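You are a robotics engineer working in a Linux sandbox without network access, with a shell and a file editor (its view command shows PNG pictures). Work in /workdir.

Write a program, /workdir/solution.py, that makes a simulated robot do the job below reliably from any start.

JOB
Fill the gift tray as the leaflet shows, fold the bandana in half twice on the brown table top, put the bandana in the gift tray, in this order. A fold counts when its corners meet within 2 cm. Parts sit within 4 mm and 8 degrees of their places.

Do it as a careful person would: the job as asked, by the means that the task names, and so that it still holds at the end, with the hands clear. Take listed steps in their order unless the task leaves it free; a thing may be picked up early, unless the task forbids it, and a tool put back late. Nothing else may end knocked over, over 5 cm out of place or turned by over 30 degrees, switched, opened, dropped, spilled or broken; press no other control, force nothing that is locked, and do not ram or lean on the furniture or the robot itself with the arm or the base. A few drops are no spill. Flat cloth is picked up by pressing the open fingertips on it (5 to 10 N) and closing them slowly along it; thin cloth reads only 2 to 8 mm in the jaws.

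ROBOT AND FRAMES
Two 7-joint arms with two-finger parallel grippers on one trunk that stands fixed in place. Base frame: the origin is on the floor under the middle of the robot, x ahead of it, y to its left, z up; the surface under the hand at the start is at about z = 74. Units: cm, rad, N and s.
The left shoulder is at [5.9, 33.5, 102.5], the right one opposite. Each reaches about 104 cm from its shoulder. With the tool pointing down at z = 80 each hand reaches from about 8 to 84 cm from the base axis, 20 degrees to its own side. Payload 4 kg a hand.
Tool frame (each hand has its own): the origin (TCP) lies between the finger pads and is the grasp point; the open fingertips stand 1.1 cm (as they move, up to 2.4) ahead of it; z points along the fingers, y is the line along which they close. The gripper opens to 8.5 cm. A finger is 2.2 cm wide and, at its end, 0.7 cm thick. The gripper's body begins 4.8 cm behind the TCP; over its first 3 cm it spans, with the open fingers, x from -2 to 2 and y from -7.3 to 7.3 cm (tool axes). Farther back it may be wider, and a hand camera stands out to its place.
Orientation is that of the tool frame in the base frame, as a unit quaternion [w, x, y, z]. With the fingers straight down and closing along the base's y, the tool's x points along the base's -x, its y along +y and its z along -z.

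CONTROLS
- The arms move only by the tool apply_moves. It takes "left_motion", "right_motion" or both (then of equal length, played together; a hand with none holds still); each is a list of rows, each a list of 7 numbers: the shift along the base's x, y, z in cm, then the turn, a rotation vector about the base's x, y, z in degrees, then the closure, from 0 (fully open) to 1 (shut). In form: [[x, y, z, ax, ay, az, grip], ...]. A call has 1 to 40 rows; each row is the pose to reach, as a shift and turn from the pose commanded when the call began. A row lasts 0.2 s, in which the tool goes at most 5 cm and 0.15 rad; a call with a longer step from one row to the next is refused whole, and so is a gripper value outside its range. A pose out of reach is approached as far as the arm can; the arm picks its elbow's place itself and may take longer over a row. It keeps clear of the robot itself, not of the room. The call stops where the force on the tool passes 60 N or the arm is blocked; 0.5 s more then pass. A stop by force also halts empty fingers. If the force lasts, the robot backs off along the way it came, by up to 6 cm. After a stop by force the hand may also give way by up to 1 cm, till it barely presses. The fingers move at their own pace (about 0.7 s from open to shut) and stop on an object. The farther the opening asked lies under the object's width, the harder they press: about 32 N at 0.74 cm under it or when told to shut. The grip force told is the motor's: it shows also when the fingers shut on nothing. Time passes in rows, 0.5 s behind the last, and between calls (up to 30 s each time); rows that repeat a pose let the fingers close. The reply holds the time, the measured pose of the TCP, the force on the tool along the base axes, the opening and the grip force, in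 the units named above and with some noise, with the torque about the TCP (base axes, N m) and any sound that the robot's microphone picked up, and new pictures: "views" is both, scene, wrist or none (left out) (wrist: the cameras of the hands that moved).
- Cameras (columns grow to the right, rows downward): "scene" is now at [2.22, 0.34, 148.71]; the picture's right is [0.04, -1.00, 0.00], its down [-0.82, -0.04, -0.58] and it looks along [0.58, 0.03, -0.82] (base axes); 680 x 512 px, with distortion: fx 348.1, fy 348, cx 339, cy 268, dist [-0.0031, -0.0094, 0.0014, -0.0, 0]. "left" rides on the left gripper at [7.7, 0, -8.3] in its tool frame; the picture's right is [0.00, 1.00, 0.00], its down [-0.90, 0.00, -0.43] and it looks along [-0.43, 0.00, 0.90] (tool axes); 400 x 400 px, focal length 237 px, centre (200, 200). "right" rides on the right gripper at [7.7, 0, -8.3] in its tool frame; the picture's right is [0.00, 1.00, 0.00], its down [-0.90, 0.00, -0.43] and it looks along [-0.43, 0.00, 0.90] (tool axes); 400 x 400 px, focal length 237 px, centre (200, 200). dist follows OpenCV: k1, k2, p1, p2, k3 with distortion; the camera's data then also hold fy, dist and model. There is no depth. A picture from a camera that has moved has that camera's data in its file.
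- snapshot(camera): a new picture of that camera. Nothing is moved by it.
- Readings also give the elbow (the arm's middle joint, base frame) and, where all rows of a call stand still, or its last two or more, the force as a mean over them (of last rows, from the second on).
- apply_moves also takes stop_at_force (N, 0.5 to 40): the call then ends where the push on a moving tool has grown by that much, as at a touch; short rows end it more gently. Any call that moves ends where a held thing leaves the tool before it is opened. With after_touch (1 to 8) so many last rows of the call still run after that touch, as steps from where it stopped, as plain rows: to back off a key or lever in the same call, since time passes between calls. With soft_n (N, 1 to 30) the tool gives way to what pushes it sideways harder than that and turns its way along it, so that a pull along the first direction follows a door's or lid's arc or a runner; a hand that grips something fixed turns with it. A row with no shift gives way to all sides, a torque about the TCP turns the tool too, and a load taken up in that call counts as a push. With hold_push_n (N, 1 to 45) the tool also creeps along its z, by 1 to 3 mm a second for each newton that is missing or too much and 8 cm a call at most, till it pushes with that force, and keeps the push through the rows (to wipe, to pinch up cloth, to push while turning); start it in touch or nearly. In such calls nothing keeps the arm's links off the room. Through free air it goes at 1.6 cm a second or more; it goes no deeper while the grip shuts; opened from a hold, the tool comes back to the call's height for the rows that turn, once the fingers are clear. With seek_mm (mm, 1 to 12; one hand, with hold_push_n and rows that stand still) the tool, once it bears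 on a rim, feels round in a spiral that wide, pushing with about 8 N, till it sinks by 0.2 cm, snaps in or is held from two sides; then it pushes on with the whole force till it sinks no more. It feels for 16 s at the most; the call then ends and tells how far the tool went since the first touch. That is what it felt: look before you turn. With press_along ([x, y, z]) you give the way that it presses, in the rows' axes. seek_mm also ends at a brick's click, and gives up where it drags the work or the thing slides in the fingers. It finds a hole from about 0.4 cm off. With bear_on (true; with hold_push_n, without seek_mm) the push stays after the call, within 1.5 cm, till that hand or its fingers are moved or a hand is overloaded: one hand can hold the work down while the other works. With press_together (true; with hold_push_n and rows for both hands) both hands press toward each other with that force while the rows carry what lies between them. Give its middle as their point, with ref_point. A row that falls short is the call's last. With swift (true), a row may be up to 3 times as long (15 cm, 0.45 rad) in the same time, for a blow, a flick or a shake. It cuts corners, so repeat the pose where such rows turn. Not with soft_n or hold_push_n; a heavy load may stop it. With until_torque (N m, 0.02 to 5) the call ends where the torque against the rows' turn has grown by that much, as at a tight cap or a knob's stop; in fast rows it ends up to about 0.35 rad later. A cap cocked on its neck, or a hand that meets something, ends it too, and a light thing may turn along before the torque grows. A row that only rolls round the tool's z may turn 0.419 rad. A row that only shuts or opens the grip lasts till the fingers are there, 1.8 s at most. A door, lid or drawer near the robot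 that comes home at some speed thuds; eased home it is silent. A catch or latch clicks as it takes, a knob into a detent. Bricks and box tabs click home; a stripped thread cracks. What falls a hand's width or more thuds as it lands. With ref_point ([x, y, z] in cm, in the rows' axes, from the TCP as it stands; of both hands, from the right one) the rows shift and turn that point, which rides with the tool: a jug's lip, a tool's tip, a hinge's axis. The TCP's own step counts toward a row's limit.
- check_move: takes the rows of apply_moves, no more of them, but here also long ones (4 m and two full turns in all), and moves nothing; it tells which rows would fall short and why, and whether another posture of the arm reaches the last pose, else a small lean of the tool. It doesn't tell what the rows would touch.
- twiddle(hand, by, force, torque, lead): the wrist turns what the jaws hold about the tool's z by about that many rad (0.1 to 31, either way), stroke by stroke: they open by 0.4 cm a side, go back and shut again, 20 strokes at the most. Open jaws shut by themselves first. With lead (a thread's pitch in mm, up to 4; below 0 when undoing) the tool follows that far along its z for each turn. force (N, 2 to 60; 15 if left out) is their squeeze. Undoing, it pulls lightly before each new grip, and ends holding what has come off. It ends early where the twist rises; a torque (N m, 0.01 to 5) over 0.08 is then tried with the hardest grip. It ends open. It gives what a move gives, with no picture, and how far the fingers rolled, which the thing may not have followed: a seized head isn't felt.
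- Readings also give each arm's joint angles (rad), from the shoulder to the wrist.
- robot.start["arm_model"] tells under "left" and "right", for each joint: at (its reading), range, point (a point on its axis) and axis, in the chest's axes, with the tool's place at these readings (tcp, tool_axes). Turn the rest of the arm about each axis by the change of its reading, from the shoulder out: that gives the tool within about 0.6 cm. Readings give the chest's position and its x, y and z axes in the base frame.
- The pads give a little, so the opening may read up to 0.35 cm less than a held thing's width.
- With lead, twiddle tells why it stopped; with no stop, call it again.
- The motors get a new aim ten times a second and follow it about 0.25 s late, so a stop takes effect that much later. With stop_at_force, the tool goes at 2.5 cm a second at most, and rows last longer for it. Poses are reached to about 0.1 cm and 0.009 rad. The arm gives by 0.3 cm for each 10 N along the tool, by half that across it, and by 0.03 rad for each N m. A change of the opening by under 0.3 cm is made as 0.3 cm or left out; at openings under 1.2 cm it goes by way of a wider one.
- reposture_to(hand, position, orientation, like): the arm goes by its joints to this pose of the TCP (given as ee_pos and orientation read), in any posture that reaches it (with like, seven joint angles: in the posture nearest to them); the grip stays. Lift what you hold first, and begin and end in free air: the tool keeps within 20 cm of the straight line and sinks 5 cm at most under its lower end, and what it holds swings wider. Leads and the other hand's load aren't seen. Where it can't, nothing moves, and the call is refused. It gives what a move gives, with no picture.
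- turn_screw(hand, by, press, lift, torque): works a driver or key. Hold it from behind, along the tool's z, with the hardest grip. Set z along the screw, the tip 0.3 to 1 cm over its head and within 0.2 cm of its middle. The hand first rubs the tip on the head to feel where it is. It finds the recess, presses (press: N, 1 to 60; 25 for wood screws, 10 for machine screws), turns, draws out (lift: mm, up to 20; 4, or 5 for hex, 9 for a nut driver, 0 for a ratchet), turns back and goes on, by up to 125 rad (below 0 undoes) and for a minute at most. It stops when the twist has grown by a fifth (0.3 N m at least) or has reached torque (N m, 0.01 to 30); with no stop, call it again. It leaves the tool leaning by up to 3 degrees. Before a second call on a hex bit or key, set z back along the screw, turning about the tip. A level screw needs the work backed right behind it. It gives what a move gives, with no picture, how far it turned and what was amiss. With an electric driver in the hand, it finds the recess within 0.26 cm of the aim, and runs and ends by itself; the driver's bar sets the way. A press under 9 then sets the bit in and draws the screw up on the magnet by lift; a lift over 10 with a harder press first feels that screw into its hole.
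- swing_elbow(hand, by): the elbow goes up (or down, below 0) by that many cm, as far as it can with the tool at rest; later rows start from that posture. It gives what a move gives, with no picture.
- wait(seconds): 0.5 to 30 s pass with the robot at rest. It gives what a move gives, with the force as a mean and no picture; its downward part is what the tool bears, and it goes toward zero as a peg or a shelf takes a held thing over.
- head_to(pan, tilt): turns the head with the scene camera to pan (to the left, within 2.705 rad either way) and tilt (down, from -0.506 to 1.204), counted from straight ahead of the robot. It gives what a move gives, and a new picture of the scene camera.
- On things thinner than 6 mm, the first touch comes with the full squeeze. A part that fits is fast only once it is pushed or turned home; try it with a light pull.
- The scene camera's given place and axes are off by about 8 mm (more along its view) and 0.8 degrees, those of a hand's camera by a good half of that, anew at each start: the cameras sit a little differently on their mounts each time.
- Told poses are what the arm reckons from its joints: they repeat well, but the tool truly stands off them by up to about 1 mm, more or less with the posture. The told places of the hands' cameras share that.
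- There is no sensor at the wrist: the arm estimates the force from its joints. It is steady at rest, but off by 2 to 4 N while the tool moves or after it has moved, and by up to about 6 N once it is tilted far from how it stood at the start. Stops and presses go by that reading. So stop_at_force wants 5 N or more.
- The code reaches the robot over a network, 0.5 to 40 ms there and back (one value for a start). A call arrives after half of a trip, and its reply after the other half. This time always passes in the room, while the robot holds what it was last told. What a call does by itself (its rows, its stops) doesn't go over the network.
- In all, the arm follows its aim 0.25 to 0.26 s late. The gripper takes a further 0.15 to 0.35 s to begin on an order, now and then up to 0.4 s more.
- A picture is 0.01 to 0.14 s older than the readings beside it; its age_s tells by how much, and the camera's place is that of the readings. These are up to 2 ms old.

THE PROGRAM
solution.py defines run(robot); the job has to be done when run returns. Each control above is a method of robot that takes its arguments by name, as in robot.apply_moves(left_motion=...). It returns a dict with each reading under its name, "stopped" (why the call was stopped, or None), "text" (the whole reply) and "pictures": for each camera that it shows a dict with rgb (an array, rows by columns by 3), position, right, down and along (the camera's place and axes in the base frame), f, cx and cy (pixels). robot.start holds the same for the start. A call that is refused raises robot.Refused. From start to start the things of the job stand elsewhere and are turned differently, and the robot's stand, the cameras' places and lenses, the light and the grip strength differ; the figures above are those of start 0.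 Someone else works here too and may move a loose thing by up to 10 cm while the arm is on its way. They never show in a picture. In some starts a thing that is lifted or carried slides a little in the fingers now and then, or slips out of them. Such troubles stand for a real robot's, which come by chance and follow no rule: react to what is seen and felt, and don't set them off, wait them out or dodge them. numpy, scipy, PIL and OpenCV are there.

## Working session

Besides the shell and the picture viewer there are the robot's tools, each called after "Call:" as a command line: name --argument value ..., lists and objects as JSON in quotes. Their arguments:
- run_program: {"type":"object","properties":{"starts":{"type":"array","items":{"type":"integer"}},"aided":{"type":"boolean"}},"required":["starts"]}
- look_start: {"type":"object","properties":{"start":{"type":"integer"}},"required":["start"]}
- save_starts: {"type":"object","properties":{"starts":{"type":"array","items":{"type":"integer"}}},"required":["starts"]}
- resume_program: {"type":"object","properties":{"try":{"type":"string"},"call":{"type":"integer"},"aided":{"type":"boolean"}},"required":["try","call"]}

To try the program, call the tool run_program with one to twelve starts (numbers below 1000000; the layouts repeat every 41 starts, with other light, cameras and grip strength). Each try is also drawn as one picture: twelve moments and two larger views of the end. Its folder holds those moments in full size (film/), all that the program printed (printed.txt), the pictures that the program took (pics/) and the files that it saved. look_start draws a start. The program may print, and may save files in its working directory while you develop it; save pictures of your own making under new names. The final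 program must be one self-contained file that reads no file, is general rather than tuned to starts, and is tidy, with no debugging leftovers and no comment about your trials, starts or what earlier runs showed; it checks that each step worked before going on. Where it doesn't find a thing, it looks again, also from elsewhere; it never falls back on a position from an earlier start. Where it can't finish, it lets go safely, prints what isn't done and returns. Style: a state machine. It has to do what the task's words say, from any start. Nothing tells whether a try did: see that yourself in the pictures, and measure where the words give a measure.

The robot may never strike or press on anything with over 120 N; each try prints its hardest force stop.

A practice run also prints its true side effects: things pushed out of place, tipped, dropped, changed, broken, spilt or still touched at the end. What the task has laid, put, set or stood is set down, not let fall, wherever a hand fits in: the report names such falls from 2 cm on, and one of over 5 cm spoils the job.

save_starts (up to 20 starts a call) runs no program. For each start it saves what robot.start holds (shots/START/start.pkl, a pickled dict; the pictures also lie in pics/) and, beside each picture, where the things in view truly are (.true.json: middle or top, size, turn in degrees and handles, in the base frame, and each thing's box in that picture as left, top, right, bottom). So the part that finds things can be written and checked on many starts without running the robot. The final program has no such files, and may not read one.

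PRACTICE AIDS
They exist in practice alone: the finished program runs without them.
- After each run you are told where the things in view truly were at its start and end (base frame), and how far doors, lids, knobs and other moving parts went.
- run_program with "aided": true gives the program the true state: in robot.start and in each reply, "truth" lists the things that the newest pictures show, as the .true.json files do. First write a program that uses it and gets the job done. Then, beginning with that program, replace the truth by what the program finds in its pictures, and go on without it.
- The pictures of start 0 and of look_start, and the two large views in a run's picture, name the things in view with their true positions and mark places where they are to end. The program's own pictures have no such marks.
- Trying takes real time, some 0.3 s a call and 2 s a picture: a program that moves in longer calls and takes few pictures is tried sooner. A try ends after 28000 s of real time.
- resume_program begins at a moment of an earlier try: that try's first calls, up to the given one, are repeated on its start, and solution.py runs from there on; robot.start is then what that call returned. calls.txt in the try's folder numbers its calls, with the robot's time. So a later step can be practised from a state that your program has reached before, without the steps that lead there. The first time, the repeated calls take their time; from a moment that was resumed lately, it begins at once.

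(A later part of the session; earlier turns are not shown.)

```bash
cd /workdir && cat src/d_motion.py src/e_scene.py
```

```text
# ---------------------------------------------------------------- moving

HANDS, WIDE_OPEN = ('left', 'right'), 8.5
FINGERS_DOWN = np.diag([-1., 1., -1.])
WRIST_TO_TCP, ARM_SPAN = 30.95, (28., 71.5)        # the span from shoulder to wrist in which the arm works well


class Trouble(Exception):
    """A step that did not work."""


class Stance:
    """A tool pose as its TCP, its yaw (counted on past a full turn) and the lean of the fingers, with the opening."""

    def __init__(self, p, yaw, lean=(0, 0), opening=WIDE_OPEN):
        self.p, self.yaw, self.lean, self.opening = vec(*p), float(yaw), vec(*lean[:2]), opening

    @classmethod
    def of(cls, tool, near_yaw, opening):
        fingers = tool.R[:, 2]
        lean = level(fingers) * angle_between(fingers, -UP)
        upright = turn(np.cross(lean, UP)).T @ tool.R @ FINGERS_DOWN
        return cls(tool.p, nearest_turn(heading(upright[:, 0]), near_yaw), lean, opening)

    @classmethod
    def by_tips(cls, tips, yaw, lean, opening):
        stance = cls(tips, yaw, lean, opening)
        return stance.but(by=-stance.tool.R[:, 2] * tip_reach(opening))

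    @property
    def tool(self):
        return Frame(self.p, turn((self.lean[1], -self.lean[0], 0)) @ turn((0, 0, self.yaw)) @ FINGERS_DOWN)

    def but(self, by=(0, 0, 0), z=None, opening=None):
        p = self.p + by
        return Stance(p if z is None else at_height(p, z), self.yaw, self.lean, self.opening if opening is None else opening)

    def mix(self, other, t):
        return Stance(self.p + (other.p - self.p) * t, self.yaw + (other.yaw - self.yaw) * t,
                      self.lean + (other.lean - self.lean) * t, self.opening + (other.opening - self.opening) * t)

    def steps_to(self, other, step):
        turning = np.hypot(other.yaw - self.yaw, 1.3 * norm(other.lean - self.lean))
        return max(1, int(np.ceil(max(norm(other.p - self.p) / step, turning / min(8, 3 + 4 * step)) - 1e-6)))


class Arm:
    """The kinematics of one arm, to try a way in thought before going it."""

    def __init__(self, start, hand):
        model, chest = start['arm_model'][hand], Frame(start['chest position'], np.array(start['chest axes']).T)
        self.zero, self.range = vec(*model['at']), np.array(model['range'])
        self.pivots, self.axes = chest(model['point']), [unit(chest.R @ axis) for axis in model['axis']]
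        self.tool = chest @ Frame(model['tcp'], Rotation.from_matrix(np.array(model['tool_axes']).T).as_matrix())
        self.shoulder = vec(5.9, 33.5 if hand == 'left' else -33.5, 102.5)

    def bearing(self, p):
        return heading(p - self.shoulder)

    def span(self, tool):
        return norm(tool.p - WRIST_TO_TCP * tool.R[:, 2] - self.shoulder)

    def stance(self, tool, opening):
        """The stance of this tool pose that keeps the last joint nearest to its middle."""
        return Stance.of(tool, self.bearing(tool.p) + 180, opening)

    def forward(self, q):
        R, shift, pivots, axes = np.eye(3), np.zeros(3), [], []
        for pivot, axis, angle in zip(self.pivots, self.axes, q - self.zero):
            pivots.append(R @ pivot + shift)
            axes.append(R @ axis)
            R = R @ cv2.Rodrigues(axis * angle)[0]
            shift = pivots[-1] - R @ pivot
        p = R @ self.tool.p + shift
        return p, R @ self.tool.R, np.vstack([np.cross(axes, p - np.array(pivots)).T, 30 * np.array(axes).T])

    def follow(self, q, stances):
        """The joint angles at the end of a way through these stances; None where the arm can't go it."""
        q = vec(*q)
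        slack = np.minimum(np.minimum(q - self.range[:, 0], self.range[:, 1] - q) - .03, .08)
        for a, b in zip(stances, stances[1:]):
            n = int(np.ceil(a.steps_to(b, 5) / 2))
            for goal in (a.mix(b, (k + 1) / n).tool for k in range(n)):
                for _ in range(10):
                    p, R, J = self.forward(q)
                    miss = np.r_[goal.p - p, 30 * cv2.Rodrigues(goal.R @ R.T)[0].ravel()]
                    if norm(miss) < .15:
                        break
                    q += J.T @ np.linalg.solve(J @ J.T + .5 * np.eye(6), miss * min(1, 6 / norm(miss)))
                else:
                    return None
                if (q < self.range[:, 0] + slack).any() or (q > self.range[:, 1] - slack).any():
                    return None
        return q


class Body:
    """The robot: its arms, its cameras and its latest readings."""

    def __init__(self, robot):
        self.robot, self.reading = robot, robot.start
        self.arms = {hand: Arm(robot.start, hand) for hand in HANDS}
        self.cameras = {name: Camera() for name in HANDS + ('scene',)}
        self.asked = {hand: WIDE_OPEN for hand in HANDS}

    def joints(self, hand):
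        return self.reading[hand + '_joint angles']

    def width(self, hand):
        return self.reading[hand + '_gripper_width']

    def holds(self, hand):
        return self.reading[hand + '_grasp_force'] > 3 and self.width(hand) > .12

    def tool(self, hand):
        w, x, y, z = self.reading[hand + '_orientation']
        return Frame(self.reading[hand + '_ee_pos'], Rotation.from_quat([x, y, z, w]).as_matrix())

    def stance(self, hand):
        tool, roll = self.tool(hand), np.degrees(self.joints(hand)[6]) * (1 if hand == 'right' else -1)
        return Stance.of(tool, self.arms[hand].bearing(tool.p) + 180 + roll, self.asked[hand])

    def can_go(self, hand, way):
        return self.arms[hand].follow(self.joints(hand), [self.stance(hand)] + way) is not None

    def view(self, name):
        self.reading = {**self.reading, **self.robot.snapshot(camera=name)}
        picture, camera = self.reading['pictures'][name], self.cameras[name]
        if name in HANDS:
            return View(picture, camera, self.tool(name), self.width(name))
        return View(picture, camera, limbs=np.vstack([self.limbs(hand) for hand in HANDS]))

    def limbs(self, hand):
        """Points along an arm, from the trunk to the hand."""
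        shoulder, tool = self.arms[hand].shoulder, self.tool(hand)
        joints = [shoulder * (0, .3, 1), shoulder, self.reading[hand + '_elbow'], tool((0, 0, -WRIST_TO_TCP)), tool((0, 0, -5))]
        return np.vstack([np.linspace(a, b, 12) for a, b in zip(joints, joints[1:])])

    def go(self, ways, step=4.5, rest=0, **options):
        """Takes each hand through its list of stances, all in step. Tells why the move was stopped, or None."""
        rows, last = {hand: [] for hand in ways}, {hand: self.stance(hand) for hand in ways}
        for goals in zip(*ways.values()):
            n = max(last[hand].steps_to(goal, step) for hand, goal in zip(ways, goals))
            for hand, goal in zip(ways, goals):
                rows[hand] += [last[hand].mix(goal, (k + 1) / n) for k in range(n)]
                last[hand] = goal
        rows = {hand: rows[hand] + [last[hand]] * rest for hand in ways}
        while any(rows.values()):
            now = {hand: self.stance(hand) for hand in ways}
            n = min(sum(1 for _ in itertools.takewhile(lambda s: abs(s.yaw - now[hand].yaw) < 160, rows[hand][:40])) for hand in ways)
            stopped = self.send({hand: rows[hand][:n] for hand in ways}, options)
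            if stopped:
                return stopped
            if not options and any(norm(self.tool(hand).p - rows[hand][n - 1].p) > 1.5 for hand in ways):
                return 'the arm fell short'
            rows = {hand: rows[hand][n:] for hand in ways}
        return None

    def send(self, rows, options):
        motions = {}
        for hand, stances in rows.items():
            tool = self.tool(hand)
            motions[hand + '_motion'] = [[*(s.p - tool.p).tolist(), *turn_of(s.tool.R @ tool.R.T).tolist(),
                                          float(np.clip(1 - s.opening / WIDE_OPEN, 0, 1))] for s in stances]
            self.asked[hand] = stances[-1].opening
        self.reading = self.robot.apply_moves(**motions, **options)
        return self.reading['stopped']

    def move(self, hand, *way, **settings):
        """A move through free air, which has to arrive."""
        stopped = self.go({hand: way}, **settings)
        if stopped:
            raise Trouble(f'the {hand} hand was stopped: {stopped}')

    def home_in(self, hand, goal):
        """Brings the tool onto a stance more exactly than one move does."""
        for _ in range(3):
            self.move(hand, goal, step=1.5, rest=1)
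            tool = self.tool(hand)
            print('  home', tool.p - goal.p, turn_of(tool.R @ goal.tool.R.T))  #D
            if norm((tool.p - goal.p)[:2]) < .025 and norm(turn_of(tool.R @ goal.tool.R.T)) < .25:
                return

    def grip(self, hand, opening):
        return self.go({hand: [self.stance(hand).but(opening=opening)]})


# ---------------------------------------------------------------- knowing where things are

CRUISE = 89.                                        # the TCP's height on its way over the table
PARTS = ('divider', 'insert', 'yellow', 'green', 'blue', 'pink', 'pot', 'gold ring', 'silver ring')


def hand_points(opening):
    """Points on the fingers, and on the rest of the hand with its camera, in the tool frame."""
    fingers = []
    for back in (0, .6, 1.3, 2, 2.8, 3.6, 4.4, 5.2, 6, 7):
        thick, half = np.interp(back, (0, 3.6, 4.6, 6), (.75, 1.45, 2.6, 3.1)), np.interp(back, (3.2, 4.2), (1.1, 1.9))
        fingers += [(x * half, side * (opening / 2 + y * thick), tip_reach(opening) - back)
                    for x in (-1, 0, 1) for y in (0, .5, 1) for side in (-1, 1)]
    palm = list(itertools.product((-2, 0, 2), (-2, 0, 2), (-4.8,))) + list(itertools.product((-4, 0, 4), (-6.5, -3, 0, 3, 6.5), (-8,)))
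    camera = list(itertools.product((5.8, 7.7, 9.7), (-1.8, 0, 1.8), (-7.5, -11)))
    wrist = [(7.5 * x, 5 * y, z) for x, y, _ in map(towards, range(0, 360, 30)) for z in (-13, -18, -24)]
    return np.array(fingers), np.array(palm + camera + wrist, float)


def in_reach_of_view(spots):
    return (np.abs(spots[:, 0] - 70) < 45) & (np.abs(spots[:, 1] + 8) < 78)


class Scene:
    """Where the things are, and the looks and ways by which the hands find them."""

    def __init__(self, body):
        self.body, self.things = body, make_things()
        self.placed, self.hosts = {}, {}            # each thing's pose, and for a seated part what it sits in
        self.last_seen = {}
        self.tray, self.insert, self.leaflet = (self.things[name] for name in ('tray', 'insert', 'leaflet'))

    def others(self, *things):
        return {thing: pose for thing, pose in self.placed.items() if thing not in things}

    def put(self, thing, pose):
        """Notes a thing's new pose; what sits in it goes along."""
        if thing in self.placed:
            change = pose @ self.placed[thing].inv
            for rider in [rider for rider, host in self.hosts.items() if host is thing]:
                self.put(rider, change @ self.placed[rider])
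        self.placed[thing] = pose

    def riders(self, thing):
        direct = [rider for rider, host in self.hosts.items() if host is thing]
        return direct + [further for rider in direct for further in self.riders(rider)]

    def clearance(self, points, *ignored):
        """The least distance from the points to any thing but the ignored ones, up to 3 cm."""
        least, middle = 3., points.mean(0)
        extent = norm((points - middle)[:, :2], axis=1).max()
        for thing, pose in self.others(*ignored).items():
            if thing is self.leaflet or norm((pose.p - middle)[:2]) < extent + thing.radius + 5:
                least = min(least, thing.distance(points, pose).min())
        return least

    def floor(self, spots):
        """The height of what a thing would rest on at these places: the tray's floor or the table."""
        if self.tray not in self.placed:
            return TABLE
        local = self.placed[self.tray].inv(np.c_[spots[:, :2], np.zeros(len(spots))])
        return TABLE + TRAY_WALL * (np.abs(local[:, :2]) < np.divide(TRAY_SIZE, 2)).all(1)

    def on_bare_table(self, points):
        """Whether the points lie over the stretch of table that the things first took up, and off the bandana."""
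        flat = points[:, :2].astype(float).tolist()
        return all(cv2.pointPolygonTest(self.table, p, False) > 0 and cv2.pointPolygonTest(self.cloth_outline, p, True) < -3 for p in flat)

    # ---- ways

    def off_the_leaflet(self, stance):
        """The stance, drawn back from the leaflet far enough for the hand to turn there."""
        if self.leaflet not in self.placed:
            return stance
        pose = self.placed[self.leaflet]
        offset, back = stance.p - pose.p, level(pose.R[:, 2])
        near = offset @ back + 13 - .45 * (stance.p[2] - 8 - TABLE)
        return stance.but(by=-back * near) if near > 0 and abs(offset @ pose.R[:, 0]) < 36 else stance

    def way(self, start, goal, cruise=CRUISE):
        """Up, across and down from one stance to another."""
        low, high = (stance.but(z=max(stance.p[2], cruise)) for stance in (start, goal))
        way = [low, self.off_the_leaflet(low), self.off_the_leaflet(high).but(opening=goal.opening), high, goal]
        return [b for a, b in zip([start] + way, way) if norm(a.p - b.p) + abs(a.yaw - b.yaw) > .05] or [goal]

    def travel(self, hand, goal, cruise=CRUISE, rest=1):
        self.body.move(hand, *self.way(self.body.stance(hand), goal, cruise), rest=rest)

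    def park(self, *hands):
        """Takes hands out to their sides, clear of the things and of the head's view."""
        for hand in hands:
            p = vec(26, 68 if hand == 'left' else -68, 100)
            self.travel(hand, Stance(p, self.body.arms[hand].bearing(p) + 180, opening=self.body.asked[hand]), 96, rest=0)

    def look(self, point, height, yaw=None, hand='right'):
        """A picture from over a point, with the wrist turned as near to yaw (from the arm's bearing) as it can be."""
        arm, now = self.body.arms[hand], self.body.stance(hand)
        bearing, outward = arm.bearing(point), level(point - arm.shoulder)
        yaw = np.clip(now.yaw - bearing, 50, 310) if yaw is None else yaw
        for lean, spin in sorted(itertools.product((0, 10, 20, 30, 40, 50, -15), (0, 30, -30, 70, -70, 120, -120)),
                                 key=lambda choice: 2.5 * abs(choice[0]) + abs(choice[1])):
            stance = Stance(point, bearing + yaw + spin, outward * lean, now.opening)
            stance = stance.but(by=-stance.tool.R[:, 2] * height)
            if (ARM_SPAN[0] < arm.span(stance.tool) < ARM_SPAN[1]
                    and self.clearance(stance.tool(np.vstack(hand_points(now.opening)))) > 2
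                    and self.body.can_go(hand, self.way(now, stance))):
                self.travel(hand, stance)
                return self.body.view(hand)
        raise Trouble('there is no place to look from')

    # ---- finding

    def settle(self, views, thing, pose):
        """A resting thing's pose refined on the edges in the pictures, how many of them agree, and their share."""
        def refined(start):
            placed = {**self.placed, thing: start}
            agreeing, share = fit(views, placed, {thing: (start, ON_THE_TABLE)})[thing]
            return placed[thing], agreeing, share

        best = refined(pose)
        for _ in range(2):
            if not .3 < best[2] < .9:
                break
            shifts = [best[0].R @ towards(angle) * thing.grain / 2 for angle in range(0, 360, 90)]
            other = max((refined(best[0].shifted(at_height(shift, 0))) for shift in shifts), key=lambda result: result[1])
            if other[1] < 1.1 * best[1]:
                break
            best = other
        return best

    def find(self, thing, views, near=None, within=14., lying=False):
        """Searches the pictures for a thing, and keeps its pose if it shows well enough."""
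        finder, refuted = Finder(thing, views, self.others(thing)), []

        def allowed(spots):
            chosen = in_reach_of_view(spots) if near is None else norm((spots - near)[:, :2], axis=1) < within
            return np.all([chosen] + [norm((spots - spot)[:, :2], axis=1) > thing.radius for spot in refuted], 0)

        for _ in range(3):
            found = finder.search(allowed, self.floor if thing is not self.tray else lambda spots: TABLE, thing.rests if lying else None)
            if found is None:
                break
            _, coloured, pose = found
            flips = [pose, pose.turned((0, 0, 180))] if thing is self.insert else [pose]
            pose, agreeing, share = max((self.settle(views, thing, p) for p in flips), key=lambda result: result[1])
            print('  found', thing.name, round(found[0]), round(found[1], 2), agreeing, round(share, 2), pose.p, round(heading(pose.R[:, 0]), 1))  #D
            if coloured > .35 and share > (.78 if views[0].camera.calibrated and thing is not self.tray else .5) and agreeing >= 12:
                self.put(thing, pose)
                return True
            refuted.append(pose.p)
        return False

    def confirm(self, thing, view):
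        """Whether the picture shows a thing where it is thought to be; if so, its pose is refined."""
        pose, agreeing, share = self.settle([view], thing, self.placed[thing])
        print('  confirm', thing.name, agreeing, round(share, 2), pose.p - self.placed[thing].p)  #D
        if agreeing < 15 or share < (.55 if thing is self.tray else .68):
            return False
        self.put(thing, pose)
        return True

    def update(self, view, wanted=None):
        """Checks the wanted part and the loose ones in plain view; one that has been moved is sought, or else forgotten."""
        for thing in [self.things[name] for name in PARTS]:
            if thing in self.placed and thing not in self.hosts:
                points = self.placed[thing](thing.points)
                plain = norm(points.mean(0) - view.eye.p) < 32 and view.sees(points, self.others(thing)).mean() > .7
                if (plain or thing is wanted) and not self.confirm(thing, view):
                    self.last_seen[thing] = self.placed[thing].p
                    if not self.find(thing, [view], self.placed[thing].p):
                        print('! lost', thing.name)  #D
                        del self.placed[thing]

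    def locate(self, thing):
        """Looks for a thing from place after place: first where it was, then all over the table."""
        middle = (self.placed[self.leaflet].p + self.home) / 2
        near = self.last_seen.get(thing)
        places = [] if near is None else [(near, 17, None), (near, 24, 130)]
        places += [(middle + (dx, dy, 0), 26, yaw) for dx, dy, yaw in ((-16, 0, 100), (6, 8, 260), (-16, -22, 230), (-14, 22, 120))]
        views = []
        for point, height, yaw in places:
            views.append(self.look(at_height(point, TABLE), height, yaw))
            if self.find(thing, views[-2:], lying=near is not None):
                return
        raise Trouble(f'the {thing.name} is nowhere to be seen')

    def overview(self):
        """Finds the large things from the head, with both hands out of the way."""
        self.park(*HANDS)
        large = [self.things[name] for name in ('insert', 'divider', 'tray')]
        for pan, tilt in ((-.1, .95), (-.45, .85), (.25, 1.05)):
            self.body.robot.head_to(pan=pan, tilt=tilt)
            view = self.body.view('scene')
            if all([thing in self.placed or self.find(thing, [view]) for thing in large]):
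                leaflet = find_leaflet(view, self.placed)
                if leaflet:
                    self.placed[self.leaflet] = leaflet
                    return view
        raise Trouble('not found: ' + ', '.join(thing.name for thing in large + [self.leaflet] if thing not in self.placed))

    def calibrate(self, views, things):
        """Finds the error of a camera's mount from its pictures of large things."""
        camera, matches = views[0].camera, []
        rough = dict(self.placed)
        for view, thing in itertools.product(views, things):
            kept = self.placed[thing]
            if view.sees(kept(thing.points), {}).mean() > .75 and self.find(thing, [view], kept.p, 4):
                if self.placed[thing].R[:, 0] @ kept.R[:, 0] < 0 and thing is not self.insert:
                    self.placed[thing] = self.placed[thing].turned((0, 0, 180))
                if angle_between(self.placed[thing].R[:, 0], rough[thing].R[:, 0]) < 8:
                    matches.append(Match(view, thing, self.placed, 1))
                else:
                    self.placed[thing] = kept
        priors = {thing: (self.placed[thing], ON_THE_TABLE) for thing in things}
        for sigma in (40, 10, 3):
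            solve(matches, self.placed, priors, sigma, camera)
        camera.calibrated = True
        for thing in things:
            fit(views, self.placed, priors, camera, (3, 2))
            self.placed[thing] = self.settle(views, thing, self.placed[thing])[0]
        return fit(views, self.placed, priors, camera, (3, 2, 1.4, 1, 1))

    def survey(self):
        """Finds all things to a fraction of a millimetre, and the error of the right hand's camera with them."""
        overview = self.overview()
        middle, tray = self.placed[self.insert].p, self.placed[self.tray].p
        self.home = middle
        views = [self.look(tray, 27, 170), self.look(middle + (-3, -3, 0), 28, 80), self.look(middle, 14, 110),
                 self.look(middle, 14, 250), self.look(middle + (-3, 8, 0), 28, 280)]
        views[0].take_colours_from(self.placed[self.tray])
        result = self.calibrate(views, [self.insert, self.tray, self.things['divider']])
        print('mount', views[0].camera.mount, [(t.name, r) for t, r in result.items()])  #D
        if min(share for _, share in result.values()) < .55:
            raise Trouble('the pictures do not agree with one another')
        ribs = rib_signs(views, self.placed, self.tray)
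        print('ribs', ribs)  #D
        if ribs < 1:
            self.placed[self.tray] = self.placed[self.tray].turned((0, 0, 180))
        for name in ('green', 'blue', 'pink', 'yellow', 'pot', 'gold ring', 'silver ring'):
            self.find(self.things[name], views)
        known = [thing for thing in self.placed if thing is not self.leaflet]
        fit(views, self.placed, {thing: (self.placed[thing], ON_THE_TABLE) for thing in known}, views[0].camera, (2, 1.4, 1))
        print('mount', views[0].camera.mount)  #D
        self.map_table(overview)

    def map_table(self, overview):
        _, labels, blobs, _ = cv2.connectedComponentsWithStats(overview.cloth().astype(np.uint8))
        rows, columns = np.nonzero(labels == 1 + blobs[1:, cv2.CC_STAT_AREA].argmax())
        cloth = overview.ground(np.c_[columns, rows], TABLE)
        taken = np.vstack([cloth] + [pose(thing.points) for thing, pose in self.others(self.leaflet).items()])
        self.cloth_outline, self.table = (cv2.convexHull(points[:, :2].astype(np.float32)) for points in (cloth, taken))
        grid = np.array(list(itertools.product(range(25, 90, 3), range(-80, 30, 3), [TABLE])))
        self.table_spots = np.array([spot for spot in grid if self.on_bare_table(spot[None])])
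```

```bash
cd /workdir && cat src/f_parts.py dev/e_parts.py dev/wrap.py
```

```text
# ---------------------------------------------------------------- handling the parts

PAD_DEPTH = .9                                      # a part is held this far behind the fingertips
EASY_REACH = 68.                                    # from the shoulder, with the fingers straight down
SLACK, RELEASE = 1.6, 1.1                           # how much wider than a part the fingers open to take and to leave it


class Seat:
    """Where a part belongs: its host, its pose there, how deep it goes in and how far above the floor it is let go."""

    def __init__(self, host, pose, depth, early=0.):
        self.host, self.pose, self.depth, self.early = host, pose, depth, early


SEATS = {
    'divider': Seat('tray', frame(0, SLOT_Y, TRAY_WALL), TRAY_HEIGHT - TRAY_WALL),
    'insert': Seat('tray', frame(0, INSERT_Y, TRAY_WALL), TRAY_HEIGHT - TRAY_WALL, early=1.1),   # no finger fits beside it
    **{name: Seat('insert', frame(x, 0, INSERT_TOP - POCKET_DEPTH), POCKET_DEPTH) for name, x in POCKET_X.items()},
    'pot': Seat('insert', frame(WELL_X, 0, INSERT_TOP - WELL_DEPTH), WELL_DEPTH),
    'gold ring': Seat('insert', frame(PEG_X, 0, INSERT_TOP), PEG_TOP - INSERT_TOP),
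    'silver ring': Seat('insert', frame(PEG_X, 0, INSERT_TOP + RING_HEIGHT), PEG_TOP - INSERT_TOP - RING_HEIGHT)}



def lead_in(name, attempt):
    """The poses by which a part passes the rim of its seat, from where its foot is level with that rim."""
    if name == 'divider':
        # One end, then the other, sweeps across its slot as it sinks; the first end is kept against its wall.
        end, poses = vec(-10.45, 0, 0), []
        for t in np.linspace(0, 1, 37):
            poses.append(Frame((.2, .22 * np.sin(6 * np.pi * t), .25 - .7 * t), turn((0, -3, 0))))
        for t in np.linspace(0, 1, 37):
            poses.append(Frame((-.2 - .2 * t, 0, -.45 - .1 * t), turn((0, 2.2 * (t - 1), .7 * np.sin(6 * np.pi * t)))))
        return [Frame(end) @ pose @ Frame(-end) for pose in poses]
    if name == 'insert':
        # Its outer edge dips in first and is laid against the wall, which leaves the other one clear of the ribs.
        edge = vec(0, 2.8, 0)
        return [Frame(edge + (0, y, z), turn((roll, 0, 0))) @ Frame(-edge)
                for y, z, roll in ((-.15, 1, -6), (-.15, -.3, -6), (.35, -.35, -6), (.45, -.8, 0))]
    aside = towards(135 * attempt) * min(.04 * attempt, .16)
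    return [Frame(aside + z * UP) for z in (.4, -.5)]


# Where a part may be gripped: the point between the pads, the line they close along, the width, and a cost.
ALONG, ACROSS = vec(1, 0, 0), vec(0, 1, 0)
GRIPS = {
    'divider': [((x, 0, z), ACROSS, 1.2, cost + z - 1.9) for x, cost in ((-2.2, 0), (-4.5, 1), (2.5, 2.5), (5, 3.5)) for z in (1.9, 2.6)],
    'insert': [((x, 0, z), side * ACROSS, 5.6, abs(x) / 3 + 3.65 - z) for x in (0, 2, -2, 4, -4) for z in (3.65, 2.5) for side in (1, -1)],
    **dict.fromkeys(POCKET_X, [((0, 0, 2.85), ACROSS, 1.6, 0), ((0, 0, 3.15), ACROSS, 1.6, .5),
                               ((0, 0, 2), ACROSS, 1.6, 1), ((0, 0, 2.4), ALONG, 2.4, 1.5)]),
    'pot': [((0, 0, 2.75), ACROSS, 3.2, 0), ((0, 0, 3.05), ACROSS, 3.2, .7), ((0, 0, 1.9), ACROSS, 3.2, 1)],
    **dict.fromkeys(('gold ring', 'silver ring'), [((0, 0, 1.15), ACROSS, 2.6, 0), ((0, 0, 1.45), ACROSS, 2.6, .8),
                                                   ((0, 0, 1.7), ACROSS, 2.6, 2)])}


AS_TAKEN, SLID = ((.2, .06, .04), (.4, .5, .5)), ((.04, .06, .5), (.4, 2, .5))   # how a part may sit in the fingers


class Plan:
    """How a part is taken and where it goes: the tool in the part's frame at either end, and the spin of the part."""

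    def __init__(self, thing, width, hold, taking, spin, goal):
        self.thing, self.width, self.hold, self.taking, self.spin, self.goal = thing, width, hold, taking, spin, goal
        self.final = False                          # whether the goal is the part's seat
        self.squeeze = 0 if thing.name == 'divider' else width - .35    # the others are held gently: the insert would crush
        self.opening = min(width + SLACK + angle_between(hold.R[:, 1], taking.R[:, 1]) / 25, WIDE_OPEN)


class Planner:
    """Chooses how the right hand grips a thing so that it can both take it and leave it."""

    def __init__(self, body, scene):
        self.body, self.scene, self.arm = body, scene, body.arms['right']

    def strain(self, tool):
        """How awkward a tool pose is for the arm."""
        lean, span = angle_between(tool.R[:, 2], -UP), max(self.arm.span(tool), self.arm.span(tool.shifted(7 * UP)))
        if lean > 52 or span > ARM_SPAN[1] or self.arm.span(tool) < ARM_SPAN[0]:
            return np.inf
        twist = (heading(-tool.R[:, 0]) - self.arm.bearing(tool.p)) % 360 - 180
        return (lean / 18) ** 2 + (twist / 140) ** 4 + max(span - 68, 0) / 3

    def crowding(self, thing, pose, tool, openings):
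        """How near the hand comes to the table and to other things as it goes in and out."""
        fingers, rest = (np.vstack(group) for group in zip(*map(hand_points, openings)))
        points = tool(np.vstack([fingers, rest]))
        swept = np.vstack([points, points + 2 * UP, points + 4.5 * UP, points - 2.5 * tool.R[:, 2], points - 5 * tool.R[:, 2]])
        room = min(self.scene.clearance(swept, thing), thing.distance(tool(rest), pose).min())
        return np.inf if min(room, points[:, 2].min() - TABLE) < .12 else .25 / room

    def holds(self, thing):
        """The ways to hold a thing: cost, the tool in the thing's frame, and the width between the pads."""
        upright = self.scene.placed[thing].R[2, 2] > .8
        for (point, closing, width, cost), back in itertools.product(GRIPS[thing.name], (0,) if upright else (0, .5, 1)):
            for angle in (0, 10, -10, 20, -20, 30, -30, 45, -45, 60, -60, 90, -90, 120, -120, 135, -135, 180):
                fingers = turn(closing * angle) @ -UP
                axes = np.c_[np.cross(closing, fingers), closing, fingers]
                yield cost + back, Frame(point + fingers * (PAD_DEPTH - back - tip_reach(width)), axes), width
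        if thing.name == 'insert':
            # At the end of the arm's reach the fingers lean across it: one lies on its upper edge, the other's tip on its side.
            for x, side, skew in itertools.product((0, 3, -3), (1, -1), (10, -10, 18, -18)):
                axes = turn((skew, 0, 0)) @ frame(yaw=90 - 90 * side).R @ FINGERS_DOWN
                down = PAD_DEPTH + 5.6 * np.sin(np.radians(abs(skew)))
                tips = vec(x, -2.8 * np.sign(skew), INSERT_TOP - down)
                width = 5.6 * np.cos(np.radians(skew)) + down * np.sin(np.radians(abs(skew)))
                yield 2 + abs(x) / 3, Frame(tips + axes @ (0, side * np.sign(skew) * width / 2, -tip_reach(width)), axes), width

    def takings(self, thing, hold, width):
        """The tool poses that lead to a hold, with their costs: the narrow divider squares itself to leaning fingers."""
        pivot = Frame((0, 0, tip_reach(width) - PAD_DEPTH))
        return [(hold @ pivot.turned((skew, 0, 0)) @ pivot.inv, 2 * bool(skew) + abs(skew) / 8)
                for skew in ((0, 12, -12, 22, -22, 32, -32) if thing.name == 'divider' else (0,))]

    def devise(self, thing, goals):
        """The easiest plan that takes a part to one of the goals (pose, cost); None if there is none."""
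        pose, queue, order = self.scene.placed[thing], [], itertools.count()
        for cost, hold, width in self.holds(thing):
            picks = sorted(((c + self.strain(pose @ frame(yaw=spin) @ taking), spin, taking) for spin in thing.spins
                            for taking, c in self.takings(thing, hold, width)), key=lambda entry: entry[0])
            if picks[0][0] < np.inf:
                places = sorted(((c + 1.5 * self.strain(goal @ hold), goal) for goal, c in goals), key=lambda entry: entry[0])
                heapq.heappush(queue, (cost + picks[0][0] + places[0][0], next(order), (cost, hold, width, picks, places)))
        tried = 0
        while queue and queue[0][0] < np.inf and tried < 60:
            total, _, entry = heapq.heappop(queue)
            if isinstance(entry, Plan):
                tried += 1
                if self.body.can_go('right', self.way_of(entry)):
                    print('  plan', thing.name, round(total, 1), entry.hold.p, 'lean', *[s.lean for s in self.stances(entry)], 'yaw', *[round(s.yaw) for s in self.stances(entry)])  #D
                    return entry
                continue
            cost, hold, width, picks, places = entry
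            places = [(c + self.crowding(thing, goal, goal @ hold, (width, width + RELEASE)), goal) for c, goal in places[:16] if c < np.inf]
            for c, spin, taking in picks[:16] if min(c for c, _ in places) < np.inf else []:
                plans = [(d, Plan(thing, width, hold, taking, spin, goal)) for d, goal in places if c + d < np.inf]
                if plans:
                    c += self.crowding(thing, pose, pose @ frame(yaw=spin) @ taking, (width, plans[0][1].opening))
                for d, plan in plans:
                    take, leave = self.stances(plan)
                    heapq.heappush(queue, (cost + c + d + abs(take.yaw - leave.yaw) / 400, next(order), plan))
        return None

    def stances(self, plan):
        taken = self.scene.placed[plan.thing] @ frame(yaw=plan.spin)
        return self.arm.stance(taken @ plan.taking, plan.opening), self.arm.stance(plan.goal @ plan.hold, plan.squeeze)

    def way_of(self, plan):
        take, leave = self.stances(plan)
        before = take.but(by=-7 * take.tool.R[:, 2])
        return self.scene.way(self.body.stance('right'), before) + [take] + self.scene.way(take, leave)

    def seat_goals(self, thing):
        seat = SEATS[thing.name]
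        pose = (self.scene.placed[self.scene.things[seat.host]] @ seat.pose).shifted(seat.early * UP)
        return [(pose @ frame(yaw=spin), 0) for spin in thing.spins]

    def free_goals(self, thing, rest=Frame()):
        """Free places in easy reach, on the table or in the tray, where a part may stand to be gripped anew."""
        scene, goals = self.scene, []
        spots = np.vstack([scene.table_spots, scene.placed[scene.tray]((0, BED_Y, 0))])
        for spot, z in zip(spots, scene.floor(spots)):
            cost = (norm((spot - self.arm.shoulder)[:2]) - 52) ** 2 / 80
            for yaw in range(0, 360, 30) if cost < 3 and scene.clearance(at_height(spot, TABLE + 2)[None], thing) > 2.9 else ():
                pose = frame(spot[0], spot[1], z, yaw) @ rest
                points = pose(thing.points[::3])
                room = scene.clearance(at_level(points, TABLE + 2.5), thing)
                if room > 1.5 and scene.on_bare_table(points):
                    goals.append((pose, cost + 6 / room))
        return sorted(goals, key=lambda goal: goal[1])[:72]


class Handler(Planner):
    """Picks and places rigid things with the right hand."""

    def __init__(self, body, scene):
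        super().__init__(body, scene)
        self.plan = self.grip = None                # grip: the held part in the tool frame

    def take(self, plan):
        """Looks at the part once more from close by, and grips and lifts it. False if it has to be planned anew."""
        body, scene, thing = self.body, self.scene, plan.thing
        take, expected = self.stances(plan)[0], scene.placed[thing]
        scene.travel('right', take.but(by=-7 * take.tool.R[:, 2]))
        scene.update(body.view('right'), thing)
        pose = scene.placed.get(thing)
        if pose is None or norm(pose.p - expected.p) > .7 or norm(turn_of(pose.R @ expected.R.T)) > 8:
            return False
        pose = pose @ frame(yaw=plan.spin)
        take = Stance.of(pose @ plan.taking, take.yaw, take.opening)
        body.move('right', take.but(by=-4 * take.tool.R[:, 2]))
        body.go({'right': [take]}, step=.5, rest=1, stop_at_force=7)
        tool = body.tool('right')
        if norm(tool.p - take.p) < .45:
            body.grip('right', plan.squeeze)
        print('  take', tool.p - take.p, 'width', body.width('right'), body.reading['right_grasp_force'])  #D
        if not body.holds('right') or abs(body.width('right') - plan.width + .1) > .35:
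            self.let_go(plan.opening, -take.tool.R[:, 2])
            return False
        squared = tool @ plan.taking.inv @ plan.hold
        self.plan, self.grip = plan, Frame(squared.inv(pose.p) * (1, 0, 1) + plan.hold.inv.p * ACROSS, plan.hold.R.T)
        del scene.placed[thing]
        body.move('right', body.stance('right').but(by=1.5 * UP), step=.75)
        return True

    def let_go(self, opening, away=UP):
        self.body.grip('right', opening)
        self.grip, stance = None, self.body.stance('right')
        self.body.move('right', stance.but(by=2.5 * away), stance.but(by=7 * away), step=2, rest=1)

    def inspect(self, view):
        """Measures how the part sits in the fingers: as it was, or slid down or swung about the pads since."""
        thing, tool, pose = self.plan.thing, view.tool, view.tool @ self.grip
        if not self.body.holds('right'):
            raise Trouble(f'the {thing.name} has slipped from the fingers')
        axes = np.c_[np.cross(tool.R[:, 1], UP), tool.R[:, 1], UP]

        def fitted(start, play):
            placed = {**self.scene.placed, thing: start}
            shifts, turns = play[0], np.multiply(play[1], (1, .05 if thing.name == 'divider' else 1, 1))
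            return (*fit([view], placed, {thing: (start, freedom(shifts, turns, axes))})[thing], placed[thing])

        best = fitted(pose, AS_TAKEN)
        if best[1] < .7 or norm(best[2].p - pose.p) > .2:
            pads = tool @ Frame((0, 0, tip_reach(self.plan.width) - PAD_DEPTH))
            starts = [((pads @ Frame(R=turn((0, swing, 0))) @ pads.inv @ pose).shifted(-drop * UP), abs(swing) + 10 * drop)
                      for swing in (0, 7, -7, 16, -16, 28, -28) for drop in (0, .45, .9)]
            fits = [(fitted(start, SLID), change) for start, change in starts]
            slid = max(fits, key=lambda entry: entry[0][0] * (1 - entry[1] / 150))[0]
            print('  slid?', best[:2], slid[:2])  #D
            best = slid if slid[0] > .9 * best[0] else best
        grip = self.grip  #D
        if best[1] > .55:
            self.grip = tool.inv @ best[2]
        print('  held', best[0], round(best[1], 2), self.grip.p - grip.p, turn_of(self.grip.R @ grip.R.T))  #D

    def measure(self, host):
        """Fits the held part and its host in the same picture, so that the camera's errors drop out."""
        scene, view = self.scene, self.body.view('right')
        self.inspect(view)
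        placed = {**scene.placed, self.plan.thing: view.tool @ self.grip}
        agreeing, share = fit([view], placed, {host: (placed[host], freedom((.3, .3, .05), (.1, .1, 2)))})[host]
        print('  host', agreeing, round(share, 2), placed[host].p - scene.placed[host].p, turn_of(placed[host].R @ scene.placed[host].R.T))  #D
        if agreeing >= 20 and share > .65:
            scene.put(host, placed[host])
        return share > .5

    def stance_for(self, pose):
        """The stance that has the held part at this pose."""
        return Stance.of(pose @ self.grip.inv, self.arm.stance(self.plan.goal @ self.plan.hold, 0).yaw, self.plan.squeeze)

    def touch_down(self, pose, force=6):
        """Lowers the held part on a pose until it bears. Tells how far above that pose it then is."""
        goal = self.stance_for(pose)
        self.body.go({'right': [goal.but(by=-.5 * UP)]}, step=.25, stop_at_force=force)
        return self.body.tool('right').p[2] - goal.p[2]

    def felt(self, short):
        """Takes note that the held part hangs lower than was thought."""
        self.grip = self.grip.shifted(self.body.tool('right').R.T @ (-short * UP))

    def can_leave(self, goal):
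        tool, width = goal @ self.grip.inv, self.plan.width
        return self.strain(tool) + self.crowding(self.plan.thing, goal, tool, (width, width + RELEASE)) < np.inf

    def set_down(self):
        """Stands the held part on a free place."""
        scene, plan, thing = self.scene, self.plan, self.plan.thing
        self.body.move('right', self.body.stance('right').but(z=CRUISE), rest=1)
        self.inspect(self.body.view('right'))
        goals = sorted(self.free_goals(thing), key=lambda goal: goal[1] + self.strain(goal[0] @ self.grip.inv))
        for plan.goal in [plan.goal] * (not plan.final) + [goal for goal, _ in goals]:
            above = self.stance_for(plan.goal.shifted(2.5 * UP))
            if self.can_leave(plan.goal) and self.body.can_go('right', scene.way(self.body.stance('right'), above)):
                scene.travel('right', above)
                short = self.touch_down(plan.goal)
                print('! set down', thing.name, plan.goal.p, round(short, 2))  #D
                scene.placed[thing] = plan.goal
                return self.let_go(min(plan.width + SLACK, WIDE_OPEN))
        raise Trouble(f'there is no place to set the {thing.name} down')

    def level_divider(self, spin):
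        """Presses the divider on the tray's end wall, which swings it level in the fingers and tells how low it hangs."""
        wall = self.scene.placed[self.scene.tray] @ frame(0, (TRAY_SIZE[1] - TRAY_WALL) / 2, TRAY_HEIGHT) @ spin
        self.grip = Frame(self.grip.p, self.plan.hold.R.T)
        self.scene.travel('right', self.stance_for(wall.shifted(4 * UP)))
        short = self.touch_down(wall.shifted(-.5 * UP), 9) - .5
        print('  level', round(short, 2))  #D
        self.felt(short + .05)

    def seat(self):
        """Carries the held part to its seat and sets it in. False if it is still held, and needs another grip."""
        body, scene, plan = self.body, self.scene, self.plan
        thing, seat = plan.thing, SEATS[plan.thing.name]
        host = scene.things[seat.host]
        spin, small = Frame(R=(scene.placed[host] @ seat.pose).R.T @ plan.goal.R), host is scene.insert

        def from_rim(pose):
            return (scene.placed[host] @ seat.pose).shifted(seat.depth * UP) @ spin @ pose

        for attempt in range(7 if small else 3):
            if thing.name == 'divider':
                if not attempt:
                    scene.travel('right', self.stance_for(from_rim(frame(z=10))))
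                    self.measure(host)
                self.level_divider(spin)
            if not (attempt and small):
                scene.travel('right', self.stance_for(from_rim(frame(z=4 if small else 10))))
                if not self.measure(host):
                    raise Trouble(f'the {host.name} is not where it was')
            body.move('right', self.stance_for(from_rim(frame(z=1.5 if small else 2.5))), step=2, rest=1)
            if small:
                self.measure(host)
            if not self.can_leave(from_rim(frame(z=seat.early - seat.depth))):
                print('! cannot leave', thing.name)  #D
                return False
            way = [self.stance_for(from_rim(pose)) for pose in lead_in(thing.name, attempt)]
            aside = (way[-1].p - self.stance_for(from_rim(Frame())).p) * (1, 1, 0)
            bottom = from_rim(frame(z=seat.early - seat.depth)).shifted(aside)
            if body.go({'right': way[:1]}, step=.4, rest=1, stop_at_force=6) or \
                    body.go({'right': way[1:]}, step=.15, stop_at_force=6 if small else 14):
                short = body.tool('right').p[2] - self.stance_for(bottom).p[2]
            else:
                short = self.touch_down(bottom.shifted(.5 * bool(seat.early) * UP)) + .5 * bool(seat.early)
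                if .3 < short < .8:
                    short = self.touch_down(bottom.shifted(.5 * UP), 9) + .5
            print('  seat', thing.name, round(short, 2), body.reading['right_force'])  #D
            if short < .7:
                if not small:
                    scene.put(host, scene.placed[host].shifted(.7 * aside))
                scene.placed[thing], scene.hosts[thing] = scene.placed[host] @ seat.pose @ spin, host
                self.let_go(plan.width + RELEASE)
                return True
            print('! rim', thing.name, attempt, round(short, 2))  #D
            if small and short > seat.depth - .1:
                self.felt(short - seat.depth + .05)
            body.move('right', self.stance_for(from_rim(frame(z=1.5 if small else 4))), step=1)
        return False

    # ---- the tray

    def tray_shift(self):
        """The shortest free shift of the tray that brings all its places into easy reach; None if they are."""
        scene, pose = self.scene, self.scene.placed[self.scene.tray]
        places = pose([(POCKET_X['yellow'], INSERT_Y, 0), (PEG_X, INSERT_Y, 0)])
        outline = pose(scene.tray.edges[:, :3])

        def excess(shift):
            return norm((places + shift - self.arm.shoulder)[:, :2], axis=1).max() - EASY_REACH

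        shifts = [length * towards(angle) for length in range(1, 17) for angle in range(100, 261, 10)]
        for shift in sorted(shifts, key=lambda s: norm(s) + 4 * max(excess(s), 0)) if excess(0) > 1.5 else ():
            if min(scene.clearance(outline + t * shift, scene.tray) for t in (.25, .5, .75, 1)) > min(2.5, scene.clearance(outline, scene.tray) - .1):
                return shift
        return None

    def slide_tray(self, shift):
        """Takes the tray by a wall and slides it over the table."""
        body, scene, pose = self.body, self.scene, self.scene.placed[self.scene.tray]
        half, options = (np.array(TRAY_SIZE) - TRAY_WALL) / 2, []
        grips = [((side * half[0], y), 90) for side in (-1, 1) for y in (-10, -5, 0)]
        grips += [((x, side * half[1]), 0) for side in (-1, 1) for x in (-6, 0, 6)]
        for (point, yaw), flip in itertools.product(grips, (0, 180)):
            tool = pose @ Frame((*point, 1.3 + tip_reach(0)), frame(yaw=yaw + flip).R @ FINGERS_DOWN)
            lever = abs(np.cross(tool.p - pose.p, unit(shift))[2])
            cost = self.strain(tool) + self.strain(tool.shifted(shift)) + self.crowding(scene.tray, pose, tool, (2.4,)) + lever / 4
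            options.append((cost, self.arm.stance(tool, 2.4)))
        for cost, stance in sorted(options, key=lambda option: option[0]):
            before = stance.but(by=7 * UP)
            if cost < np.inf and body.can_go('right', scene.way(body.stance('right'), before) + [stance, stance.but(by=shift)]):
                scene.travel('right', before)
                if not scene.confirm(scene.tray, body.view('right')):
                    raise Trouble('the tray is not where it was')
                body.move('right', stance.but(by=3 * UP))
                if not body.go({'right': [stance]}, step=.5, stop_at_force=7):
                    body.grip('right', 0)
                    body.go({'right': [stance.but(by=shift, opening=0)]}, step=.8, rest=1)
                    scene.put(scene.tray, scene.placed[scene.tray].shifted((body.tool('right').p - stance.p) * (1, 1, 0)))
                self.let_go(2.4)
                return
        raise Trouble('the tray cannot be gripped')
def exp(robot):
    body=Body(robot); scene=Scene(body); H=Handler(body,scene)
    scene.survey()
    shift=H.tray_shift()
    if shift is not None:
        print('! shift',shift); H.slide_tray(shift); scene.confirm(scene.tray,scene.look(scene.placed[scene.tray].p,24))
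    for name in PARTS:
        thing=scene.things[name]
        for k in range(7):
          try:
            if thing not in scene.placed: scene.locate(thing)
            t0=time.time(); plan=H.devise(thing,H.seat_goals(thing))
            if plan: plan.final=True
            else: plan=H.devise(thing,H.free_goals(thing))
            print('  devise',round(time.time()-t0,1))
            if plan is None: print('! no plan',name); return
            if not H.take(plan): continue
            if plan.final and H.seat(): break
            H.set_down()
          except Trouble as e:
            print('!',str(e)[:150])
            if H.grip is None or body.holds('right'): return
            scene.last_seen[thing]=body.tool('right').p; H.grip=None; body.grip('right',8.5)
        else: print('! no take',name); return
        view=body.view('right'); host=scene.hosts[thing]; scene.confirm(host,view); seat=SEATS[name]
        if not scene.confirm(thing,view): print('! not seated',name); return
        print('  sits',name,((scene.placed[host]@seat.pose).inv@scene.placed[thing]).p)
    scene.park('right')


# ---- development only
import pickle, time, traceback, sys
np.set_printoptions(precision=2, suppress=True, linewidth=200)
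NM={'gift tray':'tray','divider bar':'divider','velvet insert':'insert','hand cream pot':'pot','gold scarf ring':'gold ring','silver scarf ring':'silver ring','leaflet':'leaflet','bandana':'bandana',**{c+' miniature':c for c in POCKET_X}}
class Logged:
    def __init__(s, robot):
        s.r=robot; s.log=[]; s.truth={}; s.start=robot.start; s.Refused=robot.Refused; s.n=0; s.f=open('calls.log','w'); s.keep('start',{},robot.start); s.t0=time.time()
    def keep(s,name,kw,rep):
        for t in rep.get('truth',[]):
            if 'top' not in t: s.truth[NM.get(t['name'],t['name'])]=t
        r=dict(rep); r['pictures']={k:{**p,'rgb':cv2.imencode('.png',np.asarray(p['rgb']))[1]} for k,p in rep.get('pictures',{}).items()}
        s.log.append((name,kw,r))
    def __getattr__(s,name):
        def call(**kw):
            rep=getattr(s.r,name)(**kw); s.keep(name,kw,rep); s.n+=1
            line=f"{s.n} {name[:5]} t{rep.get('time_s',0):.1f} r{time.time()-s.t0:.0f} "+' '.join(f'{k}={v}' for k,v in kw.items() if 'motion' not in k)
            for h in HANDS:
                if h+'_motion' in kw: line+=f" {h[0]}[{len(kw[h+'_motion'])}] {np.array(rep[h+'_ee_pos'])} F{rep[h+'_force']} w{rep[h+'_gripper_width']} g{rep[h+'_grasp_force']} q{np.round(rep[h+'_joint angles'],1)[[2,5,6]]}"
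            s.f.write(line+' '+str(rep.get('stopped') or '')[:90]+'\n'); s.f.flush()
            return rep
        return call
class Tee:
    def __init__(s,f): s.f=f; s.o=sys.stdout
    def write(s,t): s.f.write(t)
    def flush(s): s.f.flush()
def compare(scene,truth):
    for t,p in scene.placed.items():
        if t.name in truth and t.name!='leaflet':
            u=truth[t.name]; per=360/len(t.spins)
            print('  err',t.name,(p.p[:2]-u['centre'][:2]),round((heading(p.R[:,0])-u['yaw']+per/2)%per-per/2,1) if per>20 else '')
_run=globals().get('run')
def run(robot):
    global LOG
    LOG=Logged(robot); out=sys.stdout; sys.stdout=Tee(LOG.f); end='ok'
    try: (globals().get('exp') or _run)(LOG)
    except Exception: end=traceback.format_exc().strip().split('\n')[-1][-200:]; traceback.print_exc(file=sys.stdout)
    finally:
        sys.stdout=out; pickle.dump(LOG.log,open('log.pkl','wb')); LOG.f.close()
        print(end); print('\n'.join(l for l in open('calls.log').read().split('\n') if l.startswith('!'))[-900:])
```

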